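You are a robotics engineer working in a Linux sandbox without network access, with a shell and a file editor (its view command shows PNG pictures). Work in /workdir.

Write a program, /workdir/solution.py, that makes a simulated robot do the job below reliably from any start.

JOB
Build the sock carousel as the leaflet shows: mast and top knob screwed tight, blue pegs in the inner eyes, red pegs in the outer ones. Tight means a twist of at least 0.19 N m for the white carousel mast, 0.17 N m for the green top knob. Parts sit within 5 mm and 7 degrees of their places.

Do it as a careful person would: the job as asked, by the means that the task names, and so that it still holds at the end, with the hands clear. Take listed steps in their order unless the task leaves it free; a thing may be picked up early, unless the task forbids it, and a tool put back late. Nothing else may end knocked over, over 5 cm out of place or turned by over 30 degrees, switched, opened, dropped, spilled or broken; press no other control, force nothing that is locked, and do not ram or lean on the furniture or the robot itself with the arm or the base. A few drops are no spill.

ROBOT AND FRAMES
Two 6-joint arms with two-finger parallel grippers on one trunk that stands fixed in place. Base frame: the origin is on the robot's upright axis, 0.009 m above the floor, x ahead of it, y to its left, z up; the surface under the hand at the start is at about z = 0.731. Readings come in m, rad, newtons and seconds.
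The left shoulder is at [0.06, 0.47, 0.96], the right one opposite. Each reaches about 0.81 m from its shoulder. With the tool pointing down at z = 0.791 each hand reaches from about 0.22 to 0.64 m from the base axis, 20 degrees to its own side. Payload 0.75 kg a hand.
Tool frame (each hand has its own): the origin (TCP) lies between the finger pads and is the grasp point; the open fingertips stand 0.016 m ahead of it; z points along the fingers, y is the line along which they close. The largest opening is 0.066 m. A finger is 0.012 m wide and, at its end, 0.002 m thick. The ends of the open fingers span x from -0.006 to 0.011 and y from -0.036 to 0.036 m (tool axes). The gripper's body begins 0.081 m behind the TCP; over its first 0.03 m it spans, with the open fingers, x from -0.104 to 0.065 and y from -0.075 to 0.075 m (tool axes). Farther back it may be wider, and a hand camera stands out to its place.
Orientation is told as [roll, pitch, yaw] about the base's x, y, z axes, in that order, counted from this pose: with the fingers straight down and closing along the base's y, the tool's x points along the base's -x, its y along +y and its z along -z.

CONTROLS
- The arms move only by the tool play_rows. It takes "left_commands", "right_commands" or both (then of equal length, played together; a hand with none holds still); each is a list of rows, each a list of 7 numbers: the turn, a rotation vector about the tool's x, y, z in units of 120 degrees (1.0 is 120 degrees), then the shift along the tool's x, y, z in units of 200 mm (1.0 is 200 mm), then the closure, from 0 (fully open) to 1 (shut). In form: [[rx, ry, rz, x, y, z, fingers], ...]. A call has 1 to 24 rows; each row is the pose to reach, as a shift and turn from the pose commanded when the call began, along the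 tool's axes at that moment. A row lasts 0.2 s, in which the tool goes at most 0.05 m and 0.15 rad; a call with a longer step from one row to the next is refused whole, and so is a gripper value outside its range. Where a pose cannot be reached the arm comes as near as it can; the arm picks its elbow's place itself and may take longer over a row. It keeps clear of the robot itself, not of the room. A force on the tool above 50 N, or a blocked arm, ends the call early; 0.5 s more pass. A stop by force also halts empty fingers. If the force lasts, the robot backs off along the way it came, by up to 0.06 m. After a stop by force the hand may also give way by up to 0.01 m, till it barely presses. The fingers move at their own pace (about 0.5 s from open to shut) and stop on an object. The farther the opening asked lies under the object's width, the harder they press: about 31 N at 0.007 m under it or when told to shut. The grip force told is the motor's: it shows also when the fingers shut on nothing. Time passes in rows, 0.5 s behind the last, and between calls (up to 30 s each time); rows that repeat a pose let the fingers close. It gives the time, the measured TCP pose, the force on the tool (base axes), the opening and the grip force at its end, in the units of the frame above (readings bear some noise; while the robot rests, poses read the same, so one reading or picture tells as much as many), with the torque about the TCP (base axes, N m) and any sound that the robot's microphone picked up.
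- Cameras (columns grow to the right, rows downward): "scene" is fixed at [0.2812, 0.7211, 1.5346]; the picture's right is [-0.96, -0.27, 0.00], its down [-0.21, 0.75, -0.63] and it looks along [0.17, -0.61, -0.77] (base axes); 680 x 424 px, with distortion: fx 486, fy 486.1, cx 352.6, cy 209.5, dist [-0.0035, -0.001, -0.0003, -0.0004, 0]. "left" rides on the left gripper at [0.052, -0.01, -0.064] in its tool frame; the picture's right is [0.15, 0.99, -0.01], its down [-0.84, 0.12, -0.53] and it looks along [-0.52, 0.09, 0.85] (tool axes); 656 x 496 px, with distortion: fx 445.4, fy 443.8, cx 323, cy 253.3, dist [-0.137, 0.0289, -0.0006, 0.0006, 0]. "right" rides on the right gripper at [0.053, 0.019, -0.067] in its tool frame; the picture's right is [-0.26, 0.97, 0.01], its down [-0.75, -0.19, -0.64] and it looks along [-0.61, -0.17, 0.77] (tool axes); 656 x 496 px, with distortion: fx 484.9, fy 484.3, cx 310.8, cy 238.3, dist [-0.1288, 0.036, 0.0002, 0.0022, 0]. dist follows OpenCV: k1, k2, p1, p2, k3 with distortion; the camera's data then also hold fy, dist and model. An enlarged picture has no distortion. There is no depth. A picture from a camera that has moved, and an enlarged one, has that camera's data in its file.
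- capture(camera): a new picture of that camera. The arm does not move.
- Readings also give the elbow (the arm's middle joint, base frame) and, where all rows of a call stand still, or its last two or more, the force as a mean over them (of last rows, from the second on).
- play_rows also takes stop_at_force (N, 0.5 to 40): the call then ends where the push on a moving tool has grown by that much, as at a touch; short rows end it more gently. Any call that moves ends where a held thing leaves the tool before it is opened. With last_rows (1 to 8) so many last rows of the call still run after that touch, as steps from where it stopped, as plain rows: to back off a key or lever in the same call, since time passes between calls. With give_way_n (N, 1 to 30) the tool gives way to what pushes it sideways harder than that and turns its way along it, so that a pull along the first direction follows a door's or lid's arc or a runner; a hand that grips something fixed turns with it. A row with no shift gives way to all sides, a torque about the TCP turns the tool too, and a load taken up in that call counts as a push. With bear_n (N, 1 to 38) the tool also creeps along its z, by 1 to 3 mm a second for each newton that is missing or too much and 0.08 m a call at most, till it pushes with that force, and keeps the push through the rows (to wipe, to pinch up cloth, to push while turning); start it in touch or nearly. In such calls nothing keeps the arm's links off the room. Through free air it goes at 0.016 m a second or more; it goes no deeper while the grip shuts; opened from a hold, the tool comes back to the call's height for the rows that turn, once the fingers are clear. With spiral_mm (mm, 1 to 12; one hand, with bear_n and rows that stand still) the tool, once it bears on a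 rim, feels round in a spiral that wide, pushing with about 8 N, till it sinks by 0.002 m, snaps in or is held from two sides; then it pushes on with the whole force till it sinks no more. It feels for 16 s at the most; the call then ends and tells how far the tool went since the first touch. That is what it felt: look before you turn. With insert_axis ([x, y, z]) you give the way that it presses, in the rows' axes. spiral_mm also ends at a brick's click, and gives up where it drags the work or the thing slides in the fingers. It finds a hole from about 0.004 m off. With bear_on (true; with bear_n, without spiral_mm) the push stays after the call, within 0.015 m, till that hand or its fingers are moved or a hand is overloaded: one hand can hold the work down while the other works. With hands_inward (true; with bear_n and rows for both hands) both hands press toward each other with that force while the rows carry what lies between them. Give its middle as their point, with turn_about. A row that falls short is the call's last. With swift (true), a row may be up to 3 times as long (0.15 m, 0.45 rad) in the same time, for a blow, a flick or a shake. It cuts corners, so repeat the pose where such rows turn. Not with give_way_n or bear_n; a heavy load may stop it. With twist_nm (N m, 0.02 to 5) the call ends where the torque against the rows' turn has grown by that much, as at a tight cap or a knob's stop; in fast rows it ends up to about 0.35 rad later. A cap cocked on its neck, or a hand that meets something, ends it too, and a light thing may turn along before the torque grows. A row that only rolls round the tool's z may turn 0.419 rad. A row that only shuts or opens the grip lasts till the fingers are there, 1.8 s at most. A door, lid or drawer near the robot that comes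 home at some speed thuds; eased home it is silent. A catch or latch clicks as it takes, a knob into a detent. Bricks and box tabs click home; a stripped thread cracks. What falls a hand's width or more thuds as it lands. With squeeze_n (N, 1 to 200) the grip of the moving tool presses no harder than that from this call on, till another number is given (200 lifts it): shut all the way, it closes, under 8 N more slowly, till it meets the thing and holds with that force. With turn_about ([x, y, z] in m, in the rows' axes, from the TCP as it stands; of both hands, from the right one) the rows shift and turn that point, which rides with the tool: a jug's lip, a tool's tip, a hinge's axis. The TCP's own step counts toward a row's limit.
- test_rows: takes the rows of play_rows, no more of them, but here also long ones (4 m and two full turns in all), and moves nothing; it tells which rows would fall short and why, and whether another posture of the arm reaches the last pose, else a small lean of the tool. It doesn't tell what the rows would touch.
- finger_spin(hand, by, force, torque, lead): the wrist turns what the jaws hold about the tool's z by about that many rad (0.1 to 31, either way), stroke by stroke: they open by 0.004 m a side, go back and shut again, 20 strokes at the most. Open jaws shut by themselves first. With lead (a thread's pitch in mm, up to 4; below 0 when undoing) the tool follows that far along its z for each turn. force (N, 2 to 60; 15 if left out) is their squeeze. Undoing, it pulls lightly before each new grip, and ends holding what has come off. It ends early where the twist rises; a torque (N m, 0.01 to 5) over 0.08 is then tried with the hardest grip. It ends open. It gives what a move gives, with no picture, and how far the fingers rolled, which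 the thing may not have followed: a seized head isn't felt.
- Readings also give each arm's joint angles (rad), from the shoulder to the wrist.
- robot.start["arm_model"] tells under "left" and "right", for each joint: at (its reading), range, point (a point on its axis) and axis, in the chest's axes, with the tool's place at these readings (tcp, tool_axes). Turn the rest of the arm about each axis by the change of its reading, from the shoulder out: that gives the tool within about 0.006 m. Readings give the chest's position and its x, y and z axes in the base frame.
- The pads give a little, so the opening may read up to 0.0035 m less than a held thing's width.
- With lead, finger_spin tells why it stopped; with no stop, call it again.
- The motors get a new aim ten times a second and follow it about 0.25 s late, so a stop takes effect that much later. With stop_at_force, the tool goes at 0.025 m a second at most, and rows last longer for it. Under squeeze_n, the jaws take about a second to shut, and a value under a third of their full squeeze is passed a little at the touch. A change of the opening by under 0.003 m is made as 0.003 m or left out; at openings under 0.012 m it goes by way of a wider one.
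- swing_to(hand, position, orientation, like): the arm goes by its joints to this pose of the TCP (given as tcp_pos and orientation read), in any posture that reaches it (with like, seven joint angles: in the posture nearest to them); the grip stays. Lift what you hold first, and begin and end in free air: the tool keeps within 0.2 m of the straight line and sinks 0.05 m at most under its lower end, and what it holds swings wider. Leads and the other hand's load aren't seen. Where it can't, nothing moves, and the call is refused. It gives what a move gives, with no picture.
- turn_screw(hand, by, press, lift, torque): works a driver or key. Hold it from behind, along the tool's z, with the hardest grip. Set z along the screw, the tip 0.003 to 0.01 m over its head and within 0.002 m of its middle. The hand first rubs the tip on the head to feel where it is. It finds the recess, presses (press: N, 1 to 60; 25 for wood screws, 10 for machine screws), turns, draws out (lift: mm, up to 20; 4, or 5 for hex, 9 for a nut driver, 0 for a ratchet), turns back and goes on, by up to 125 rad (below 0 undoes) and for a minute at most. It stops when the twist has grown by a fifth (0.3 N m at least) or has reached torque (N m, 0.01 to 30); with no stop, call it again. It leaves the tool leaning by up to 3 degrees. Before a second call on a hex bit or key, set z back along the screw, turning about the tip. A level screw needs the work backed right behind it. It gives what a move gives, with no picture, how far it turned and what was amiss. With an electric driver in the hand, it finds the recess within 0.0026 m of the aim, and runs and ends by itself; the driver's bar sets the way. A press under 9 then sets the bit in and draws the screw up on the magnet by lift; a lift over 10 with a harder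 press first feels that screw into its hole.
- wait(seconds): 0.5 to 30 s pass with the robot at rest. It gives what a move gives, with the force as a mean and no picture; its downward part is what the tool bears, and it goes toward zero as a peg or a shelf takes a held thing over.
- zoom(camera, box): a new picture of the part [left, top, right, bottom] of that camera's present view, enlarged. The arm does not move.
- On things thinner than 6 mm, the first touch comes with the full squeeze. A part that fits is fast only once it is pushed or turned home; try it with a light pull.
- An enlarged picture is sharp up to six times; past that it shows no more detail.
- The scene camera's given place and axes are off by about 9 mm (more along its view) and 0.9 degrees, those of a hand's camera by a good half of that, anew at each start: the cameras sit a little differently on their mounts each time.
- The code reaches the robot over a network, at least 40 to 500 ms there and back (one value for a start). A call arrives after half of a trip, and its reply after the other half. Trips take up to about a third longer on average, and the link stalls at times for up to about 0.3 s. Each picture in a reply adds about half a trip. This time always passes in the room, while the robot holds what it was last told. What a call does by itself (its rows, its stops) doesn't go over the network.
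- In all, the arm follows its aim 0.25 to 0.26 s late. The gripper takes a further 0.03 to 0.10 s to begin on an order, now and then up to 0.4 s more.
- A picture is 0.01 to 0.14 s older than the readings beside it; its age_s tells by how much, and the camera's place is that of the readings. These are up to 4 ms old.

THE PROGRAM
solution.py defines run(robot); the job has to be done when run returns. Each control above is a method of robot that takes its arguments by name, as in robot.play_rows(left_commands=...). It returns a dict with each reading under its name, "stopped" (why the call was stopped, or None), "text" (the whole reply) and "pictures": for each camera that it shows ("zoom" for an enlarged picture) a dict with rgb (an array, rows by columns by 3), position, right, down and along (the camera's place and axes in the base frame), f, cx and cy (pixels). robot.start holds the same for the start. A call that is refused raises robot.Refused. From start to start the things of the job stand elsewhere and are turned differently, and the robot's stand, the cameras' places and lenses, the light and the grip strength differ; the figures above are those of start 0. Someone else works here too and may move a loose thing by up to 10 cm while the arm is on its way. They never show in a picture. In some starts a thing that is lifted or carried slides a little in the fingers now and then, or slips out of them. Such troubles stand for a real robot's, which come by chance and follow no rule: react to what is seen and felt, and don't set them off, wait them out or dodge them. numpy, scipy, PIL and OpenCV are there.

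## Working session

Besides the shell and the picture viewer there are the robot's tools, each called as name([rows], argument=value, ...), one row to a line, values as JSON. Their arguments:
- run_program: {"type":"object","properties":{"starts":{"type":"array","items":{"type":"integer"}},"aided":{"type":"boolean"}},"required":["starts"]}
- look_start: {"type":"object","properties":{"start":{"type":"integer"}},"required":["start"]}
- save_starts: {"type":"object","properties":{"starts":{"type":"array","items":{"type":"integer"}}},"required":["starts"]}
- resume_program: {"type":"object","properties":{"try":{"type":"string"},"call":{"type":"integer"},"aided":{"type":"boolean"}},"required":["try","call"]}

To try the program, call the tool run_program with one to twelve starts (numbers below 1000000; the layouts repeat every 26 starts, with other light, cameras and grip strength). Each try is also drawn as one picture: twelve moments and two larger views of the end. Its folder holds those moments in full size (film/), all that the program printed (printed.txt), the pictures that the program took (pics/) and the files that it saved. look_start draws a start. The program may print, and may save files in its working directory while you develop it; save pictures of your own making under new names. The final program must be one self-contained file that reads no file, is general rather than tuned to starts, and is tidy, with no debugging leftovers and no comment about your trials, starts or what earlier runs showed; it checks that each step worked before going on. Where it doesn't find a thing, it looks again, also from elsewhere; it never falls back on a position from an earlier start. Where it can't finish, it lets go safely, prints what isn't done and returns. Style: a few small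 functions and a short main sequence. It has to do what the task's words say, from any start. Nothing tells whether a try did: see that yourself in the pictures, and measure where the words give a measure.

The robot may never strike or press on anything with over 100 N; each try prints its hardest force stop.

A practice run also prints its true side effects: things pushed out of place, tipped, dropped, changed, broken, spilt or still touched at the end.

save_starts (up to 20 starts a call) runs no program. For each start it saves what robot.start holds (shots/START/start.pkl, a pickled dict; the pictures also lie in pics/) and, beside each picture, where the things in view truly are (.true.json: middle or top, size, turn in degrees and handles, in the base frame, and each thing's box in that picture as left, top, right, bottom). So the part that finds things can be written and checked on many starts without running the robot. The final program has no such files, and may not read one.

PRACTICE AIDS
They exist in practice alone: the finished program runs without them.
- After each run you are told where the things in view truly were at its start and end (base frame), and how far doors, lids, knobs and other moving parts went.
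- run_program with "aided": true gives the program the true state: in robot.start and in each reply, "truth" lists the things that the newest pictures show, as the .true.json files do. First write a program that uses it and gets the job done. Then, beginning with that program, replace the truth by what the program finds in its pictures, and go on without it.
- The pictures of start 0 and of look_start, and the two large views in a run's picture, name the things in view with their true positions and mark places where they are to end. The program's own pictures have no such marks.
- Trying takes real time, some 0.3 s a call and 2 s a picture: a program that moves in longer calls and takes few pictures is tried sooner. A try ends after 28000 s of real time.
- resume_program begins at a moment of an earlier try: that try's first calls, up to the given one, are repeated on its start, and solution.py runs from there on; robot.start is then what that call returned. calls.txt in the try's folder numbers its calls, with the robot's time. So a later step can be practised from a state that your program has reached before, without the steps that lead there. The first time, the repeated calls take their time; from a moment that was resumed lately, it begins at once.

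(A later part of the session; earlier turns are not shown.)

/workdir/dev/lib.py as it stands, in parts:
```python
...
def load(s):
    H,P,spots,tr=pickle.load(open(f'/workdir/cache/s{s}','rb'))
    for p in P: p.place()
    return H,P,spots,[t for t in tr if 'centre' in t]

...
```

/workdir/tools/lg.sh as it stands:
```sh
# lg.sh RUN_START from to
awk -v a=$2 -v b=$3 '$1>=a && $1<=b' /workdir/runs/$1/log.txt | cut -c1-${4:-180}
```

```bash
cd /workdir && sh tools/lg.sh 042_start55 100 190 200; echo; sh tools/lg.sh 042_start29 95 190 200
```

```text
 105  235.1   fit FOOT 0.97 (-1.3 -4.5 0.8) <0.0 0.0 -0.0> err(-1.8 -1.4 3.5)
 105  235.1   fit FOOT 0.98 (0.1 -0.1 0.0) <0.1 0.2 0.0> err(-1.7 -1.5 3.6)
 105  235.1  best_stand -> (367.2 65.6 734.8) -> (1.8 3.4 0.0) gain 0.07
 105  235.1  best_stand -> (367.2 65.6 734.8) -> (1.8 3.4 0.0) gain 0.07
 105  235.1  inspect MAST(526.5 -396.9 744.6)
 123  278.6  inspect -> (527.0 -397.0 745.5)[-0.94 -0.35  0.04]err(-3.3 -1.8 -1.6)
 123  278.6  approach MAST right cost 2.1 at (456.3 -423.1 754.2) tilt 43 q[-0.02  0.51  2.39  2.58  0.53  0.24]
 127  296.3   fit MAST 0.92 (-0.2 0.5 -0.4) <-0.0 -0.3 -0.1> err(-3.5 -1.3 -2.1)
 129  299.1   fit MAST 0.88 (0.0 0.0 0.1) <-0.2 -0.1 -0.1> err(-3.5 -1.3 -2.1)
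 133  304.7   settle 1.8 3.3 2.8 3.2 3.4 0.7 (-0.7 -0.2 -0.2)
 136  308.7  approach -> F[-3.6 -0.6 -1.7] T[-0.03 -0.07  0.1 ] gap 47.0
 137  310.6  shut_on -> w 35.1 F[-4.6  0.7 -0.4] T[ 0.09 -0.1  -0.1 ] gap 34.0
 139  313.3  fit MAST 0.82 (-0.3 0.6 -0.6) <-0.3 0.6 -0.2> err(-3.7 -1.5 -2.1)
 139  313.3  put_on 
 142  325.8   line_up right cost 0.2 at (362.8 63.6 918.8) tilt 45 q[ 1.2   0.61  1.35 -0.77  0.69  1.16] nudge(0.0 0.0 0.0)
 143  325.8    fit MAST 0.83 (-0.0 0.1 0.1) <0.0 0.1 0.0> err(-1.2 -2.1 1.4)
 143  325.8    watch_load 
 148  335.6     fit MAST 0.83 (0.0 0.0 0.0) <0.0 -0.0 0.0> err(-1.5 -2.9 1.3)
 148  335.6     fit MAST/2p 1.00 (-0.5 2.0 -2.4) <-0.6 -0.1 -0.1> err(-2.0 -0.6 -1.1)
 148  335.6    fit FOOT/2p 0.84 (0.5 -1.8 -0.5) <-0.0 -0.0 -0.3> err(-1.3 -3.2 3.1)
 148  335.6    fit FOOT/2p 0.84 (-0.0 -0.0 -0.0) <-0.0 -0.1 -0.0> err(-1.4 -3.2 3.0)
 155  346.6    settle 1.8 4.2 2.8 3.3 4.2 3.9 4.0 4.0 (-2.1 -1.5 -3.1)
 156  346.6    fit MAST 0.86 (0.1 0.7 -0.0) <0.6 0.0 0.0> err(-1.0 -2.6 1.4)
 156  346.6    watch_load 
 161  353.6     fit MAST 0.84 (0.0 0.0 0.0) <0.0 0.0 0.0> err(-1.7 -2.8 1.5)
 161  353.6     fit MAST/2p 0.93 (-0.6 2.1 -3.0) <-0.2 -0.0 0.2> err(-2.3 -0.5 -1.5)
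 161  353.6    fit FOOT/2p 0.83 (0.2 0.7 0.5) <-0.0 -0.0 0.4> err(-1.2 -2.5 3.5)
 161  353.6    fit FOOT/2p 0.83 (-0.0 0.0 0.0) <-0.0 -0.0 0.0> err(-1.2 -2.5 3.5)
 169  365.2    settle 1.8 5.3 5.1 4.6 4.8 4.8 4.8 4.7 4.7 (-2.1 -1.4 -4.0)
 170  365.2    fit MAST 0.83 (0.0 0.3 -0.0) <0.2 -0.0 0.0> err(-1.5 -2.2 1.0)
 170  365.2    watch_load 
 175  372.1     fit MAST 0.83 (0.1 0.0 0.0) <0.0 -0.0 0.0> err(-1.6 -2.0 1.0)
 175  372.1     fit MAST/2p 0.88 (-0.6 2.2 -2.7) <-0.3 0.0 -0.0> err(-2.2 0.4 -1.7)
 175  372.1    fit FOOT/2p 0.83 (-0.1 -0.1 -0.0) <0.0 -0.0 0.6> err(-1.3 -2.6 3.5)
 175  372.1    fit FOOT/2p 0.83 (-0.0 -0.0 -0.0) <0.0 0.0 0.1> err(-1.3 -2.6 3.5)
 184  385.4    settle 1.8 4.3 5.2 4.9 4.9 4.9 4.9 4.9 4.9 4.8 (-1.7 -1.8 -4.1)
 184  385.4    FAILED in line_up the part would not line up with its seat
 184  385.4 free_hands 
 184  385.4 take_stock 

 106  198.9   fit FOOT 0.94 (-0.5 -3.5 1.3) <0.0 0.0 -0.1> err(-3.8 -0.6 4.0)
 106  198.9   fit FOOT 0.98 (0.4 -0.2 -0.1) <0.2 0.3 -0.0> err(-3.3 -0.8 3.9)
 106  198.9  best_stand -> (366.2 67.4 735.2) -> (-0.2 1.6 0.0) gain 0.00
 106  198.9  best_stand -> (366.2 67.4 735.2) -> (-0.2 1.6 0.0) gain 0.00
 106  198.9  inspect MAST(522.9 -385.4 744.9)
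 122  229.2  inspect -> (523.1 -385.0 745.3)[-0.95 -0.32  0.04]err(-3.3 -1.0 -1.9)
 122  229.2  approach MAST right cost 2.4 at (452.3 -410.4 753.6) tilt 45 q[-0.07  0.54  2.36  2.27  0.61  0.65]
 127  248.5   fit MAST 0.98 (0.2 -0.3 0.6) <0.2 -0.4 -0.0> err(-3.1 -1.2 -1.6)
 129  250.5   fit MAST 0.97 (-0.0 0.2 -0.4) <1.3 1.0 0.1> err(-3.1 -1.1 -1.6)
 137  258.2   settle 1.2 3.0 2.5 2.4 2.3 2.3 2.3 (-1.7 -1.4 -0.7)
 137  258.2  approach -> F[-4.4 -0.3  6.1] T[-0.07  0.08  0.09] gap 47.0
 138  259.8  shut_on -> w 35.1 F[ 0.3 -0.9  3.6] T[-0.14  0.19  0.1 ] gap 34.2
 140  262.2  fit MAST 0.36 (1.7 -4.2 -7.5) <-2.2 5.8 -2.7> err(6.6 -7.0 14.5)
 140  262.2  FAILED in advance a part is not where it was
 140  262.2 free_hands 
 140  262.2 take_stock 
 178  328.3 take_stock -> foot (367.2 67.3 733.3) scale 1.031 COLLAR(545.6 275.8 740.7)/1/0.96 HUB(506.0 377.1 750.3)/0/0.83 ARM(454.1 314.9 761.1)/5/0.90 ARM(396.8 327.7 762.3)/1/0.90 ARM(356.7 253.6
 178  328.3 advance CKPT white mast real 565
 178  328.3  put_on 
 183  343.7   line_up right cost 0.3 at (367.5 61.8 917.4) tilt 45 q[ 0.86  0.69  1.21  0.82  0.9  -1.36] nudge(0.0 0.0 0.0)
 184  343.7    fit MAST 0.26 (-2.2 0.3 -0.7) <0.8 0.7 -0.0> err(3.2 -25.2 -7.3)
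 184  343.7    FAILED in line_up a part is not where it was
 184  343.7 free_hands 
 184  343.7  put_down 
```

```bash
cd /workdir && for d in runs/03[789]_* runs/04[12]_*; do echo "$d: $(grep -A12 'approach MAST' $d/log.txt | grep -E 'approach MAST|shut_on|^ *[0-9]+ +[0-9.]+  fit MAST' | head -3 | cut -c13-100 | tr '\n' '|')"; done; cat tools/pushes.py; python tools/pushes.py 042 | head -80
```

```text
runs/037_start0:  approach MAST right cost 0.1 at (483.6 -253.2 870.4) tilt 10 q[ 0.47  0.42  1.65  0.01 | shut_on -> w 33.3 F[-11.9  -6.5   0. ] T[ 0.18 -0.13 -0.01] gap 31.9| fit MAST 0.95 (0.5 -0.2 -0.4) <0.1 -0.3 0.1> err(-2.8 -5.9 -1.7)|
runs/037_start2:  approach MAST right cost 0.7 at (571.8 -273.7 892.4) tilt 31 q[ 0.55  0.66  1.25 -0.58 | shut_on -> w 34.0 F[-10.2  -6.6  -0.3] T[ 0.05  0.11 -0.09] gap 32.8| fit MAST 0.82 (-0.5 0.3 0.5) <0.4 -0.3 1.8> err(-0.6 -0.5 0.2)|
runs/037_start3:  approach MAST right cost 2.3 at (452.9 -411.9 752.9) tilt 45 q[-0.08  0.54  2.36  2.26 | shut_on -> w 35.1 F[-0.2 -1.7 -0.6] T[ 0.11 -0.04  0.08] gap 33.9| fit MAST 0.67 (-0.3 0.1 -0.1) <0.1 -0.0 0.2> err(-2.7 -2.3 -1.0)|
runs/037_start4:  approach MAST right cost 1.5 at (531.6 -355.0 760.2) tilt 43 q[ 0.44  0.64  1.97 -1.67 | shut_on -> w 23.7 F[-7.3 -4.4  7.2] T[0.29 0.23 0.07] gap 23.1| fit MAST 0.61 (-0.0 -0.8 -0.0) <0.1 0.1 0.0> err(1.6 -3.2 -2.2)|
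runs/038_start1:  approach MAST right cost 0.0 at (468.6 -455.5 890.9) tilt 10 q[ 0.04  0.2   1.91 -0.01 | shut_on -> w 36.7 F[2.8 0.4 4.3] T[-0.09  0.27  0.01] gap 35.6| fit MAST 0.99 (0.3 -0.1 -0.1) <0.4 -0.3 -0.5> err(2.8 2.0 -1.3)|
runs/038_start10:  approach MAST right cost 0.2 at (431.5 -307.4 884.3) tilt 10 q[ 0.43  0.2   1.93 -0.03 | shut_on -> w 35.7 F[-1.3 -0.7  4.5] T[-0.13 -0.28  0.06] gap 34.3| fit MAST 0.98 (0.2 0.2 1.3) <1.0 0.1 -0.7> err(1.8 -1.7 -1.4)|
runs/038_start4:  approach MAST right cost 1.5 at (531.4 -355.4 760.6) tilt 43 q[ 0.44  0.64  1.97 -1.67 | shut_on -> w 23.8 F[-5.3 -3.1  4.2] T[0.15 0.11 0.11] gap 22.7| fit MAST 0.66 (-0.4 -0.3 -0.1) <-4.1 2.0 0.4> err(1.1 -3.6 -0.3)|
runs/038_start5:  approach MAST right cost 0.2 at (401.6 -395.0 888.9) tilt 18 q[ 0.21 -0.03  2.25  0.03 | shut_on -> w 35.7 F[-1.2  0.6  6.4] T[-0.34  0.17  0.05] gap 34.5| fit MAST 1.00 (-0.1 -0.2 0.4) <-0.1 -0.0 0.2> err(-1.4 1.3 -2.9)|
runs/038_start6:  approach MAST right cost 2.0 at (387.2 -331.4 765.8) tilt 2 q[ 0.38  0.43  2.07  0.06  | shut_on -> w 24.1 F[-1.4 -0.4  4.1] T[ 0.21 -0.29 -0.12] gap 22.8| fit MAST 0.99 (-0.3 -0.3 0.7) <-0.3 -0.5 0.3> err(-6.8 -1.0 -0.5)|
runs/038_start7:  approach MAST right cost 2.9 at (461.4 -461.2 764.2) tilt 19 q[-0.1   0.47  2.07  0.61 | shut_on -> w 27.2 F[0.2 1.1 5.8] T[0.03 0.23 0.08] gap 25.9| fit MAST 0.82 (0.1 0.7 -0.4) <-0.8 0.2 -0.4> err(-3.0 0.6 2.9)|
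runs/038_start8:  approach MAST right cost 0.3 at (584.9 -301.3 879.2) tilt 19 q[ 0.35  0.57  1.38 -0.14 | shut_on -> w 31.5 F[-6.3 -2.3  1.2] T[ 0.06 -0.14  0.02] gap 30.0| fit MAST 0.98 (0.7 -0.1 -0.0) <-0.2 -0.4 0.3> err(4.9 7.5 0.7)|
runs/038_start9:  approach MAST right cost 2.0 at (417.0 -426.7 759.7) tilt 43 q[ 0.27  0.46  2.54 -2.67 | shut_on -> w 31.5 F[-3.3 -0.9 -0.2] T[0.06 0.   0.11] gap 30.4| fit MAST 0.74 (0.0 0.4 -0.6) <-0.2 0.5 0.1> err(1.0 3.9 -0.2)|
runs/039_start6: 
runs/041_start29:  approach MAST right cost 2.5 at (557.9 -373.4 754.2) tilt 17 q[ 0.2   1.05  0.92 -0.02 | shut_on -> w 26.1 F[14.7  3.  -2.5] T[ 0.05  0.23 -0.02] gap 24.6| fit MAST 0.56 (-1.8 -1.6 -0.4) <-0.1 -0.1 -0.7> err(48.8 14.0 -2.8)|
runs/041_start31:  approach MAST right cost 0.2 at (402.6 -395.2 889.5) tilt 18 q[ 0.2  -0.03  2.25  0.04 | shut_on -> w 35.7 F[ 0.3 -0.8  3.7] T[ 0.08 -0.27 -0.07] gap 34.4| fit MAST 0.96 (-0.0 -0.5 0.2) <0.3 0.2 0.2> err(-1.3 -0.1 -1.8)|
runs/041_start33:  approach MAST right cost 2.7 at (457.0 -462.5 761.1) tilt 45 q[-0.1   0.5   2.42  2.68 | shut_on -> w 27.2 F[-0.3  0.8 -2. ] T[-0.1   0.29 -0.07] gap 25.6| fit MAST 0.60 (0.1 -0.0 -0.5) <-0.1 0.7 0.6> err(-3.4 -0.3 3.8)|
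runs/041_start34:  approach MAST right cost 0.2 at (586.4 -301.2 877.6) tilt 18 q[ 0.32  0.57  1.38 -0.02 | shut_on -> w 31.4 F[-9.5 -3.2  2. ] T[-0.03  0.39  0.  ] gap 29.9| fit MAST 0.95 (0.3 0.2 0.2) <-0.1 -0.4 -0.8> err(3.4 8.3 -0.4)|
runs/041_start36:  approach MAST right cost 0.1 at (432.1 -307.7 881.9) tilt 10 q[ 0.42  0.21  1.93 -0.03 | shut_on -> w 35.7 F[2.2 0.9 5.2] T[-0.01  0.01  0.08] gap 34.3| fit MAST 0.97 (-0.1 0.2 0.5) <-0.6 0.2 0.3> err(1.7 -2.4 -3.6)|
runs/041_start37:  approach MAST right cost 0.3 at (514.5 -290.1 906.3) tilt 18 q[ 0.4   0.34  1.67 -0.06 | shut_on -> w 36.7 F[3.  1.5 0.3] T[ 0.2  -0.17 -0.04] gap 35.0| fit MAST 0.99 (0.3 -0.0 0.1) <-0.1 -0.3 0.3> err(-1.1 -0.6 0.7)|
runs/041_start38:  approach MAST right cost 1.7 at (417.1 -469.4 772.3) tilt 43 q[ 0.19  0.4   2.54 -2.5  | shut_on -> w 34.0 F[-6.5 -1.1  2.7] T[-0.17 -0.45  0.08] gap 32.6| fit MAST 0.82 (0.2 0.2 -0.3) <-0.2 0.4 0.3> err(-5.7 0.1 0.9)|
runs/041_start9:  approach MAST right cost 2.2 at (417.1 -427.1 759.8) tilt 43 q[ 0.26  0.46  2.54 -2.69 | shut_on -> w 31.6 F[-5.  -2.9  6.8] T[0.   0.   0.14] gap 30.4| fit MAST 0.80 (0.1 -0.2 -0.2) <-0.1 0.2 0.6> err(0.3 3.9 -0.0)|
runs/042_start27:  approach MAST right cost 0.7 at (463.9 -458.6 891.3) tilt 31 q[-0.18  0.14  2.09  0.7  | shut_on -> w 36.7 F[-6.6  1.1  2.9] T[0.16 0.09 0.07] gap 35.6| fit MAST 0.96 (0.7 0.4 -0.3) <0.5 -0.3 0.0> err(0.7 0.4 -0.5)|
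runs/042_start28:  approach MAST right cost 0.5 at (574.9 -277.2 891.5) tilt 31 q[ 0.27  0.48  1.56  0.42 | shut_on -> w 34.1 F[-10.4  -2.9   0.6] T[-0.06 -0.26 -0.04] gap 32.8| fit MAST 0.92 (-0.3 0.3 -0.3) <0.2 -0.2 -0.0> err(3.0 -0.5 -0.5)|
runs/042_start29:  approach MAST right cost 2.4 at (452.3 -410.4 753.6) tilt 45 q[-0.07  0.54  2.36  2.27 | shut_on -> w 35.1 F[ 0.3 -0.9  3.6] T[-0.14  0.19  0.1 ] gap 34.2| fit MAST 0.36 (1.7 -4.2 -7.5) <-2.2 5.8 -2.7> err(6.6 -7.0 14.5)|
runs/042_start30:  approach MAST right cost 1.6 at (535.3 -356.5 763.8) tilt 13 q[ 0.29  0.66  1.66 -0.21 | shut_on -> w 23.7 F[-7.4 -2.5  3.8] T[-0.16  0.33 -0.05] gap 22.3| fit MAST 0.98 (0.1 0.3 0.1) <-0.1 -0.1 -0.2> err(2.2 -2.6 -2.4)|
runs/042_start32:  approach MAST right cost 2.1 at (383.2 -330.4 764.2) tilt 13 q[ 0.5   0.38  2.23 -0.43 | shut_on -> w 24.0 F[-5.1 -3.1  4.1] T[-0.15  0.22 -0.14] gap 22.4| fit MAST 0.98 (-0.3 0.4 0.4) <-0.1 -0.2 -0.1> err(-6.9 -2.1 0.5)|
runs/042_start35:  approach MAST right cost 2.5 at (446.3 -429.6 763.6) tilt 13 q[ 0.16  0.43  2.12 -0.28 | shut_on -> w 23.4 F[ 9.2  2.5 -3. ] T[-0.03  0.29 -0.12] gap 22.4| fit MAST 0.88 (-0.0 -0.5 -0.6) <0.1 0.0 0.6> err(1.0 4.2 -1.1)|
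runs/042_start55:  approach MAST right cost 2.1 at (456.3 -423.1 754.2) tilt 43 q[-0.02  0.51  2.39  2.58 | shut_on -> w 35.1 F[-4.6  0.7 -0.4] T[ 0.09 -0.1  -0.1 ] gap 34.0| fit MAST 0.82 (-0.3 0.6 -0.6) <-0.3 0.6 -0.2> err(-3.7 -1.5 -2.1)|
runs/042_start64:  approach MAST right cost 2.2 at (465.0 -472.0 773.6) tilt 13 q[ 0.04  0.44  2.05 -0.2  | shut_on -> w 25.2 F[ 1.5  0.8 -1.3] T[-0.14  0.18  0.08] gap 23.8| fit MAST 0.91 (0.3 0.9 0.2) <-0.1 -0.3 -0.4> err(-5.1 0.7 -0.6)|
import sys,glob,re
for f in sorted(sum([glob.glob('/workdir/runs/%s_*/log.txt'%r) for r in sys.argv[1:]],[])):
    o=[];col='';pend=None
    for l in open(f):
        if 'CKPT' in l: col=l.split('CKPT')[1].split()[0][0]
        if ' push ' in l:
            s=re.findall(r'(\d+)/(-?\d+):(-?[\d.]+)',l); pend='%s[%sN/%s %s'%(col,s[-2][0],s[-2][1],l[l.rindex('('):].strip().replace('.0',''))
        if 'is_in_seat' in l and pend:
            m=re.search(r'rel\(\S+ \S+ (\S+)\) tilt (\S+)',l); o.append(pend+' z%s t%s]'%m.groups()); pend=None
    if o: print(f.split('/')[-2],*o,sep='\n   ' if 0 else ' ')
042_start27 b[27N/42 (-3.2 1.1 0.4) z2.2 t4.4] b[27N/37 (-3.7 -5.4 -0.3) z0.9 t0.5] b[27N/30 (-0 -5.7 1.6) z1.6 t1.0] b[27N/33 (-6.2 0.5 1.7) z1.7 t1.8] r[27N/15 (-1.1 0.8 4.2) z1.0 t1.6] r[27N/24 (-5.2 -8.8 5.2) z1.3 t1.8] r[27N/28 (-2.7 6.8 2.6) z0.7 t1.1] r[27N/15 (-1.8 0.9 3) z1.7 t1.2]
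042_start28 b[27N/37 (-4.5 -1.3 4.1) z1.3 t0.6] b[27N/36 (-0.2 4.9 -3.9) z1.2 t2.5] b[27N/28 (0.9 11.9 9.3) z5.6 t5.1] b[30N/39 (-0.1 15.2 4.9) z1.8 t2.7] b[27N/24 (-4.6 4.7 5.5) z6.7 t2.0] b[33N/38 (-4.5 3.9 -2.1) z1.1 t0.6] r[27N/42 (-0.2 -8.5 2.3) z1.1 t1.0] r[27N/33 (-8.6 2.5 -14.4) z1.6 t1.5] r[27N/34 (-8.6 0.7 -12.8) z1.1 t0.2] r[27N/32 (-7.9 1 -12.4) z0.9 t0.3]
042_start29 b[27N/32 (-1.2 3.2 -3) z0.9 t1.0] b[27N/27 (-1.9 7.1 -0.1) z3.1 t9.3] b[33N/18 (-1.5 4.5 0.1) z0.9 t4.6] b[27N/35 (-0.3 1.7 -3.8) z0.9 t0.2] b[27N/34 (-7.2 0.1 -4.4) z1.7 t2.5] r[27N/37 (-8.2 1.9 -8.9) z1.5 t2.5] r[27N/37 (-1.5 12.5 -2.8) z2.0 t3.5] r[27N/38 (-5 -0.8 -10.9) z1.8 t2.8] r[27N/34 (-6.8 -1 -10.6) z2.0 t4.3]
042_start30 b[27N/31 (-4.4 0.3 -3.4) z1.0 t0.4] b[27N/23 (0.5 10.5 2.1) z0.0 t0.6] b[27N/34 (1.2 4 -2.6) z1.4 t0.4] b[27N/35 (-4.9 1.2 -4.1) z1.3 t1.7] r[27N/37 (-5.2 -2.4 -11.3) z1.3 t4.9] r[27N/29 (2 16 -4.8) z0.8 t0.8] r[27N/39 (-3.3 -2 -10) z1.3 t4.3] r[27N/35 (-1.9 -3.9 -10.5) z1.2 t5.9]
042_start32 b[27N/29 (-4 -0.2 -4.8) z1.1 t0.8] b[27N/26 (-2.7 6.3 13) z9.3 t9.8] b[33N/34 (-2.1 5.3 -0.5) z0.9 t4.0] b[27N/29 (2.9 10.2 1.1) z0.8 t0.6]
042_start35 b[27N/35 (1.9 -4.5 -3) z0.9 t0.7] b[27N/33 (-4.2 -2.7 -3.3) z1.1 t1.3] b[27N/29 (-1.2 1.1 -0.6) z-0.1 t0.9] b[27N/27 (-1.2 -7.4 -0.4) z0.7 t1.4] r[27N/33 (-4.8 -2.1 -4.3) z0.7 t0.8] r[27N/34 (-0.6 3.7 -16.8) z0.7 t2.3] r[27N/35 (-3 5.5 -6.4) z0.5 t1.0] r[27N/34 (-2.9 -2.2 -16.5) z1.0 t2.6]
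042_start55 b[27N/34 (-5.3 1.6 1.1) z1.2 t1.2] b[27N/28 (1.4 13.1 1.7) z1.4 t4.0] b[27N/30 (0 4.7 -1.2) z1.3 t1.6] b[27N/38 (-4.1 0.5 2.2) z0.9 t1.0] r[27N/30 (-4.9 -0.7 -6.2) z1.1 t0.9] r[27N/32 (1.9 16.9 3.8) z1.6 t5.4] r[27N/32 (-6.4 -1.7 -7.2) z1.1 t0.3] r[27N/36 (-4.5 -2.9 2.1) z0.8 t0.7]
042_start64 b[27N/35 (-3.5 -0.2 -2) z1.1 t1.0] b[27N/24 (-0.1 -9.9 0.2) z1.1 t1.6] b[27N/33 (-3.8 0.7 -4.5) z1.4 t0.9] b[27N/32 (0.7 -4.4 -3.2) z1.3 t0.7] r[27N/42 (-5.2 -0.2 -6.2) z1.4 t1.4] r[27N/26 (-0.4 -14.7 -2) z1.5 t2.8] r[27N/32 (-6.6 0 -7.7) z1.3 t1.1] r[27N/32 (-3.1 -4 -7.2) z0.9 t0.6]
```

```bash
cd /workdir && python - <<'E'
import pickle
T=pickle.load(open('runs/042_start30/truths.pkl','rb'))
k=max(T); 
for t in T[k]:
    if 'red' in t['name'] or 'arm' in t['name']: print({a:b for a,b in t.items() if a not in('box','handles')})
E
grep -n "def true_body" -A14 dev/lib.py; grep -E "push |approach PEG|is_in_seat" runs/042_start30/log.txt | tail -22 | cut -c1-330
```

```text
{'name': 'white carousel arm', 'centre': [0.295, 0.004, 0.926], 'size': [0.121, 0.024, 0.032], 'yaw': -115.0, 'tilt': 2, 'foot_top_z': [0.908, 0.944]}
{'name': 'red swivel peg', 'centre': [0.435, 0.02, 0.918], 'size': [0.022, 0.022, 0.067], 'yaw': -141.0, 'tilt': 6, 'foot_top_z': [0.883, 0.953]}
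{'name': 'white carousel arm', 'centre': [0.358, 0.137, 0.926], 'size': [0.121, 0.024, 0.032], 'yaw': 65.0, 'tilt': 2, 'foot_top_z': [0.908, 0.944]}
{'name': 'red swivel peg', 'centre': [0.217, 0.123, 0.918], 'size': [0.022, 0.022, 0.067], 'yaw': -176.0, 'tilt': 2, 'foot_top_z': [0.884, 0.952]}
{'name': 'white carousel arm', 'centre': [0.393, 0.039, 0.926], 'size': [0.121, 0.024, 0.032], 'yaw': -25.0, 'tilt': 2, 'foot_top_z': [0.908, 0.944]}
{'name': 'red swivel peg', 'centre': [0.378, 0.178, 0.919], 'size': [0.022, 0.022, 0.067], 'yaw': -85.0, 'tilt': 8, 'foot_top_z': [0.883, 0.954]}
{'name': 'white carousel arm', 'centre': [0.261, 0.102, 0.926], 'size': [0.121, 0.024, 0.032], 'yaw': 155.0, 'tilt': 2, 'foot_top_z': [0.908, 0.944]}
{'name': 'red swivel peg', 'centre': [0.276, -0.037, 0.918], 'size': [0.022, 0.022, 0.067], 'yaw': -41.0, 'tilt': 8, 'foot_top_z': [0.883, 0.953]}
31:def true_body(t,scale):
32-    S,c,z=KINDS[t['name']]; b=Body(S,c,frame(rot(t['yaw']*DEG*Z)),scale); b.pose=shift(t['centre']-b.point((S.low+S.high)[0]/2/MM,0,z))@b.pose; return b
33-def checkpoint(robot,name,state):
34-    r=robot.wait(seconds=.5); pickle.dump(state,open('/workdir/ckpt/%s.pkl'%ck_key(r),'wb')); print('CKPT',name,'t',r['t'])
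35-def ck_key(r): return '%.1f_%d'%(r['t'],round(1000*np.sum(np.abs(r['left_joint angles'])+np.abs(r['right_joint angles']))))
36-def restore(robot):
37-    fs=glob.glob('/workdir/ckpt/%.1f_*.pkl'%robot.start['t']); k=int(ck_key(robot.start).split('_')[1])
38-    return pickle.load(open(min(fs,key=lambda f:abs(int(f[:-4].split('_')[-1])-k)),'rb'))
39-def _shape_reduce(s):
40-    n=[k for k in('FOOT','MAST','COLLAR','HUB','ARM','KNOB','PEG','PEG_TRAY','ARM_TRAY','LEAFLET','TRUNK') if globals()[k] is s]
41-    return (_shape,(n[0],)) if n else (Shape,s.lofts)
42-def _shape(n): return globals()[n]
43-Shape.__reduce__=_shape_reduce
44-def say(h,tag=''):
45-    t=h.reply['text']; extra=[l for l in t.split('\n') if not l.startswith(('left','right','chest','t:'))]
 987 1736.4   push 3/6:15.8 3/8:13.9 3/10:13.4 6/10:9.8 6/11:8.3 6/11:6.5 6/11:4.0 6/10:1.9 6/12:1.0 9/18:-0.2 12/19:-0.3 15/23:-1.4 18/28:-2.2 21/32:-3.9 21/35:-3.9 24/30:-3.9 27/35:-4.1 0/3:-0.9 (-4.9 1.2 -4.1)
 993 1743.2   is_in_seat -> True rel(-0.3 0.1 1.3) tilt 1.7
 993 1743.2  approach PEG right cost 0.1 at (401.6 -197.9 821.5) tilt 10 q[ 0.66  0.41  1.87  0.03  0.7  -0.15]
1030 1812.6   is_in_seat -> True rel(-0.1 0.3 7.2) tilt 1.4
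1030 1812.6   approach PEG right cost 0.1 at (297.4 -56.5 967.5) tilt 10 q[ 1.04  0.31  1.47  0.03  1.18 -0.09]
1058 1859.8   push 3/4:9.0 3/6:5.1 3/8:3.4 3/9:2.6 6/9:0.6 6/10:-0.5 9/10:-2.7 9/13:-3.5 12/13:-5.2 12/17:-5.6 15/19:-6.2 18/21:-7.4 21/23:-10.3 21/27:-11.7 24/35:-10.5 27/37:-10.7 0/3:-3.0 (-5.2 -2.4 -11.3)
1064 1867.1   is_in_seat -> True rel(0.5 0.4 1.3) tilt 4.9
1064 1867.1  approach PEG right cost 0.8 at (320.1 -198.2 821.1) tilt 37 q[ 0.62  0.65  1.58  0.36  1.47 -2.66]
1126 2009.7    is_in_seat -> True rel(-0.1 0.2 4.8) tilt 3.3
1126 2009.7   approach PEG left cost 0.3 at (443.6 32.2 964.5) tilt 27 q[-0.84  0.5   1.24 -0.02  0.94 -0.04]
1152 2046.3   push 3/-5:21.6 6/-4:21.9 9/4:20.3 9/5:19.3 12/7:14.3 12/10:9.5 12/10:5.5 12/12:4.3 15/17:3.9 18/12:3.8 21/15:3.5 24/19:2.7 27/21:-2.2 27/28:-4.5 27/29:-5.1 0/2:0.0 (2.0 16.0 -4.8)
1165 2063.5    is_in_seat -> True rel(0.2 -0.0 0.8) tilt 0.8
1180 2104.2  approach PEG right cost 0.1 at (402.2 -107.3 821.7) tilt 10 q[ 0.82  0.57  1.57 -0.02  0.83  0.04]
1219 2188.8   is_in_seat -> True rel(0.1 -0.0 12.7) tilt 0.4
1219 2188.8   approach PEG right cost 0.0 at (286.4 -50.5 973.4) tilt 11 q[ 1.08  0.3   1.48 -0.01  1.18  0.06]
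1247 2237.7   push 3/6:16.2 3/6:13.1 3/8:11.4 3/9:10.8 6/10:8.2 6/11:6.4 6/10:5.7 9/10:2.9 9/14:2.8 12/15:2.1 15/23:1.8 18/22:1.2 21/19:-9.0 21/35:-9.2 24/36:-9.2 27/39:-9.4 0/5:-2.2 (-3.3 -2.0 -10.0)
1253 2244.4   is_in_seat -> True rel(0.3 0.2 1.3) tilt 4.3
1269 2281.8  approach PEG right cost 0.1 at (317.1 -152.0 822.1) tilt 10 q[ 0.9   0.33  1.99 -0.03  0.64  0.13]
1307 2358.6   is_in_seat -> True rel(-0.3 0.6 4.0) tilt 2.6
1307 2358.6   approach PEG right cost 0.0 at (277.4 -43.9 964.1) tilt 10 q[ 1.08  0.32  1.47  0.04  1.18 -0.01]
1333 2404.3   push 3/3:6.1 3/8:2.4 3/8:1.3 6/9:-1.9 6/14:-1.9 9/13:-3.0 12/18:-4.8 12/19:-4.8 15/22:-5.3 18/20:-7.4 18/21:-9.7 18/24:-10.1 21/25:-11.4 24/33:-9.9 27/35:-9.7 0/4:-3.5 (-1.9 -3.9 -10.5)
1339 2411.2   is_in_seat -> True rel(-0.0 0.2 1.2) tilt 5.9
```

```bash
cd /workdir && grep -E "push |   approach PEG|NOTE" runs/042_start27/log.txt | cut -c1-330; grep -E "push |   approach PEG|NOTE" runs/042_start28/log.txt | cut -c1-330
```

```text
 228  407.7    NOTE play_rows stopped in row 22 (right hand): the torque grew by the amount asked; the commanded pose is now the measured one
 699 1230.5    NOTE play_rows stopped in row 19 (right hand): the torque grew by the amount asked; the commanded pose is now the measured one
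 750 1293.6   approach PEG right cost 0.1 at (311.7 -141.2 997.8) tilt 9 q[ 0.93  0.09  1.67 -0.02  1.21  0.18]
 773 1319.5   push 3/8:12.0 3/12:11.8 6/14:11.6 9/17:11.6 12/20:11.4 15/17:6.8 15/23:6.0 18/23:5.0 21/22:2.6 21/25:1.7 24/28:-0.8 24/29:-3.0 24/29:-4.0 27/42:0.4 0/2:1.0 (-3.2 1.1 0.4)
 803 1361.7   approach PEG right cost 0.2 at (413.0 -84.1 996.9) tilt 15 q[ 0.81  0.4   1.25  0.04  1.23 -0.07]
 829 1390.9   push 3/0:14.3 6/7:13.3 9/7:12.4 12/12:9.9 12/13:6.0 12/14:1.8 12/16:0.2 12/19:0.2 15/21:-0.1 18/22:-1.8 18/26:-2.0 21/26:-4.3 21/36:-0.6 24/34:-0.6 27/37:-0.6 0/2:-0.0 (-3.7 -5.4 -0.3)
 862 1436.7   approach PEG right cost 0.1 at (253.5 -37.9 994.7) tilt 10 q[ 1.16  0.28  1.42 -0.02  1.26 -0.03]
 883 1462.6   push 3/7:8.4 3/11:6.5 3/11:5.2 6/11:3.3 6/12:1.2 6/12:1.1 9/13:0.1 12/16:-1.0 15/24:-1.5 18/25:-1.8 21/24:-2.8 24/36:1.2 27/30:1.3 0/3:1.8 (-0.0 -5.7 1.6)
 930 1535.3   approach PEG left cost 0.1 at (356.9 17.8 993.3) tilt 12 q[-0.98  0.52  1.06 -0.04  1.35 -0.2 ]
 953 1570.7   push 3/10:5.2 3/13:4.7 6/14:2.4 6/14:1.9 9/15:0.6 12/20:-0.2 15/19:-0.4 18/27:-1.2 21/27:-3.0 21/34:1.4 24/24:1.6 27/33:1.6 0/-0:2.1 (-6.2 0.5 1.7)
 986 1623.8   approach PEG right cost 0.1 at (297.5 -198.4 1002.5) tilt 12 q[ 0.86 -0.1   1.9  -0.01  1.15  0.2 ]
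1012 1654.9   NOTE play_rows stopped in row 2 (right hand): the force on the tool passed its limit at 67 N (the readings are from after the stop); the commanded pose is now the measured one
1013 1655.9   push 3/3:21.1 3/8:16.9 3/10:15.7 6/11:15.1 9/12:12.2 9/12:8.8 9/11:6.5 9/13:4.4 9/13:2.3 9/13:0.0 9/16:-1.2 12/18:-2.0 15/21:-3.3 18/24:-4.1 21/27:-5.6 24/28:-7.4 24/30:-8.0 27/15:4.1 0/6:4.5 (-1.1 0.8 4.2)
1058 1739.0   approach PEG right cost 0.2 at (464.7 -101.4 999.2) tilt 18 q[ 0.73  0.46  1.15  0.03  1.22 -0.07]
1086 1774.4   push 3/-7:29.7 6/-3:29.2 9/2:28.5 12/0:22.6 12/8:19.1 12/10:15.7 12/10:11.9 12/9:7.0 12/12:1.6 12/11:-0.2 12/17:-0.8 15/12:-1.5 18/23:-2.3 21/21:-3.7 24/28:-6.3 24/36:4.0 27/24:4.8 0/5:5.9 (-5.2 -8.8 5.2)
1146 1870.0   approach PEG left cost 0.1 at (373.0 69.9 999.9) tilt 10 q[-0.89  0.41  1.22 -0.03  1.34 -0.06]
1173 1910.6   push 3/6:15.9 3/10:11.1 3/10:7.6 3/11:6.2 6/11:3.3 6/12:2.0 9/10:-0.8 9/14:-1.0 12/18:-2.2 15/20:-2.8 18/22:-4.1 21/27:-6.5 21/27:-8.0 21/40:3.1 24/25:3.5 27/28:3.4 0/2:6.0 (-2.7 6.8 2.6)
1224 2013.9   approach PEG right cost 0.1 at (288.9 -196.0 1000.6) tilt 11 q[ 0.88 -0.11  1.9  -0.02  1.16  0.15]
1251 2053.5   NOTE play_rows stopped in row 2 (right hand): the force on the tool passed its limit at 68 N (the readings are from after the stop); the commanded pose is now the measured one
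1252 2054.5   push 3/2:19.0 3/8:15.5 3/10:13.9 3/11:13.2 6/13:12.2 9/13:10.4 9/14:8.9 12/14:3.9 12/15:0.9 12/17:-1.8 12/18:-3.2 15/18:-4.6 18/23:-5.1 21/27:-6.8 21/28:-7.3 24/26:-10.8 24/29:-11.9 27/15:2.9 0/10:3.4 (-1.8 0.9 3.0)
 242  476.4    NOTE play_rows stopped in row 14 (left hand): the torque grew by the amount asked; the commanded pose is now the measured one
 566 1059.4    NOTE play_rows stopped in row 15 (left hand): the torque grew by the amount asked; the commanded pose is now the measured one
 620 1140.2   approach PEG right cost 0.3 at (388.6 1.6 989.7) tilt 18 q[ 0.97  0.57  1.   -0.04  1.26  0.15]
 642 1168.6   push 3/9:8.6 3/13:8.0 6/13:7.8 9/12:7.3 12/15:6.8 15/19:4.8 15/24:4.9 18/28:4.9 21/29:4.8 24/31:4.4 27/37:4.3 0/0:6.7 (-4.5 -1.3 4.1)
 687 1250.0   approach PEG left cost 0.1 at (320.8 88.4 990.2) tilt 12 q[-0.98  0.22  1.53  0.02  1.18 -0.06]
 713 1302.6   push 3/10:9.4 3/14:9.3 6/13:9.1 9/17:8.9 12/18:7.3 12/20:6.4 15/21:4.7 15/22:2.7 15/20:-1.3 15/25:-2.0 18/26:-2.1 21/26:-2.2 24/32:-3.0 27/36:-3.8 0/1:0.7 (-0.2 4.9 -3.9)
 765 1406.8   approach PEG left cost 0.4 at (470.8 65.7 990.9) tilt 24 q[-0.79  0.5   1.15  0.04  1.07 -0.19]
 789 1447.4   push 3/-6:19.0 6/-5:19.0 9/-3:17.2 9/7:17.1 12/9:14.9 12/10:12.6 12/11:10.6 12/14:10.1 15/13:9.6 18/10:9.4 21/14:9.4 24/17:9.2 27/28:9.1 0/-7:9.5 (0.9 11.9 9.3)
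 802 1468.1   approach PEG left cost 0.4 at (468.9 72.2 987.0) tilt 25 q[-0.75  0.46  1.22 -0.06  1.02  0.03]
 823 1510.5   push 3/-0:12.9 6/1:11.9 9/5:11.4 12/8:8.7 12/16:6.8 12/16:6.1 15/15:5.6 18/24:7.9 21/19:6.5 24/24:6.3 27/31:5.1 30/39:4.7 0/2:5.6 (-0.1 15.2 4.9)
 876 1620.8   approach PEG left cost 0.1 at (342.4 21.6 996.2) tilt 10 q[-1.01  0.5   1.07 -0.    1.4   0.09]
 901 1668.9   push 3/-7:23.0 6/-7:23.0 9/0:21.2 9/5:21.2 12/2:19.1 12/8:18.2 15/10:15.9 15/15:14.2 15/16:13.3 18/14:12.9 21/14:7.4 21/24:6.5 24/25:6.4 27/24:5.5 0/0:6.7 (-4.6 4.7 5.5)
 907 1675.6   approach PEG left cost 0.2 at (342.0 19.4 987.4) tilt 9 q[-1.01  0.53  1.06 -0.01  1.41  0.02]
 932 1714.9   push 3/0:14.7 6/0:14.6 9/0:12.6 9/7:12.7 12/6:10.6 12/10:9.4 15/14:7.6 15/14:6.7 18/21:5.6 21/21:5.2 24/25:3.2 24/27:1.8 27/26:-0.6 27/36:-1.5 30/31:-2.0 33/38:-2.0 0/0:1.6 (-4.5 3.9 -2.1)
 983 1822.5   approach PEG right cost 0.5 at (481.2 -19.1 988.1) tilt 29 q[ 0.84  0.6   1.   -0.07  1.02  0.17]
1010 1865.3   push 3/6:7.8 3/11:5.8 3/11:5.4 6/12:4.7 9/13:4.1 12/15:2.6 12/19:2.3 15/20:-1.6 15/22:-5.7 15/25:-6.8 18/24:-7.3 21/29:-9.0 21/28:-9.2 24/31:-10.3 27/42:3.2 0/2:5.8 (-0.2 -8.5 2.3)
1067 1970.2   approach PEG right cost 0.1 at (385.8 -50.6 990.5) tilt 11 q[0.9  0.49 1.11 0.02 1.35 0.01]
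1090 2004.4   push 3/6:8.0 3/11:5.7 3/12:5.3 6/14:4.7 9/15:4.3 12/18:2.8 12/20:2.4 15/20:1.5 18/23:-0.9 18/23:-1.9 21/19:-9.3 21/27:-10.8 24/29:-11.3 27/32:-14.2 27/33:-14.6 0/3:-4.9 (-8.6 2.5 -14.4)
1137 2101.8   approach PEG right cost 0.1 at (383.0 -50.0 987.9) tilt 10 q[ 0.92  0.5   1.1  -0.02  1.38  0.16]
1163 2138.7   push 3/6:8.4 3/11:5.2 3/11:4.0 6/11:3.1 9/17:2.2 12/15:1.1 15/18:-0.3 18/20:-4.8 18/24:-6.2 21/26:-7.0 24/29:-9.2 24/30:-10.6 27/32:-12.2 27/34:-12.6 0/6:-3.3 (-8.6 0.7 -12.8)
1213 2244.5   approach PEG right cost 0.1 at (372.9 -46.6 985.9) tilt 8 q[ 0.94  0.51  1.09 -0.02  1.4  -0.09]
1237 2286.9   push 3/6:6.5 3/12:3.6 3/13:3.1 6/14:2.8 9/15:2.6 12/17:1.4 15/19:0.2 18/22:-2.4 18/24:-4.3 18/25:-5.5 21/25:-6.3 24/28:-7.6 27/29:-10.9 27/32:-12.2 0/3:-1.1 (-7.9 1.0 -12.4)
```

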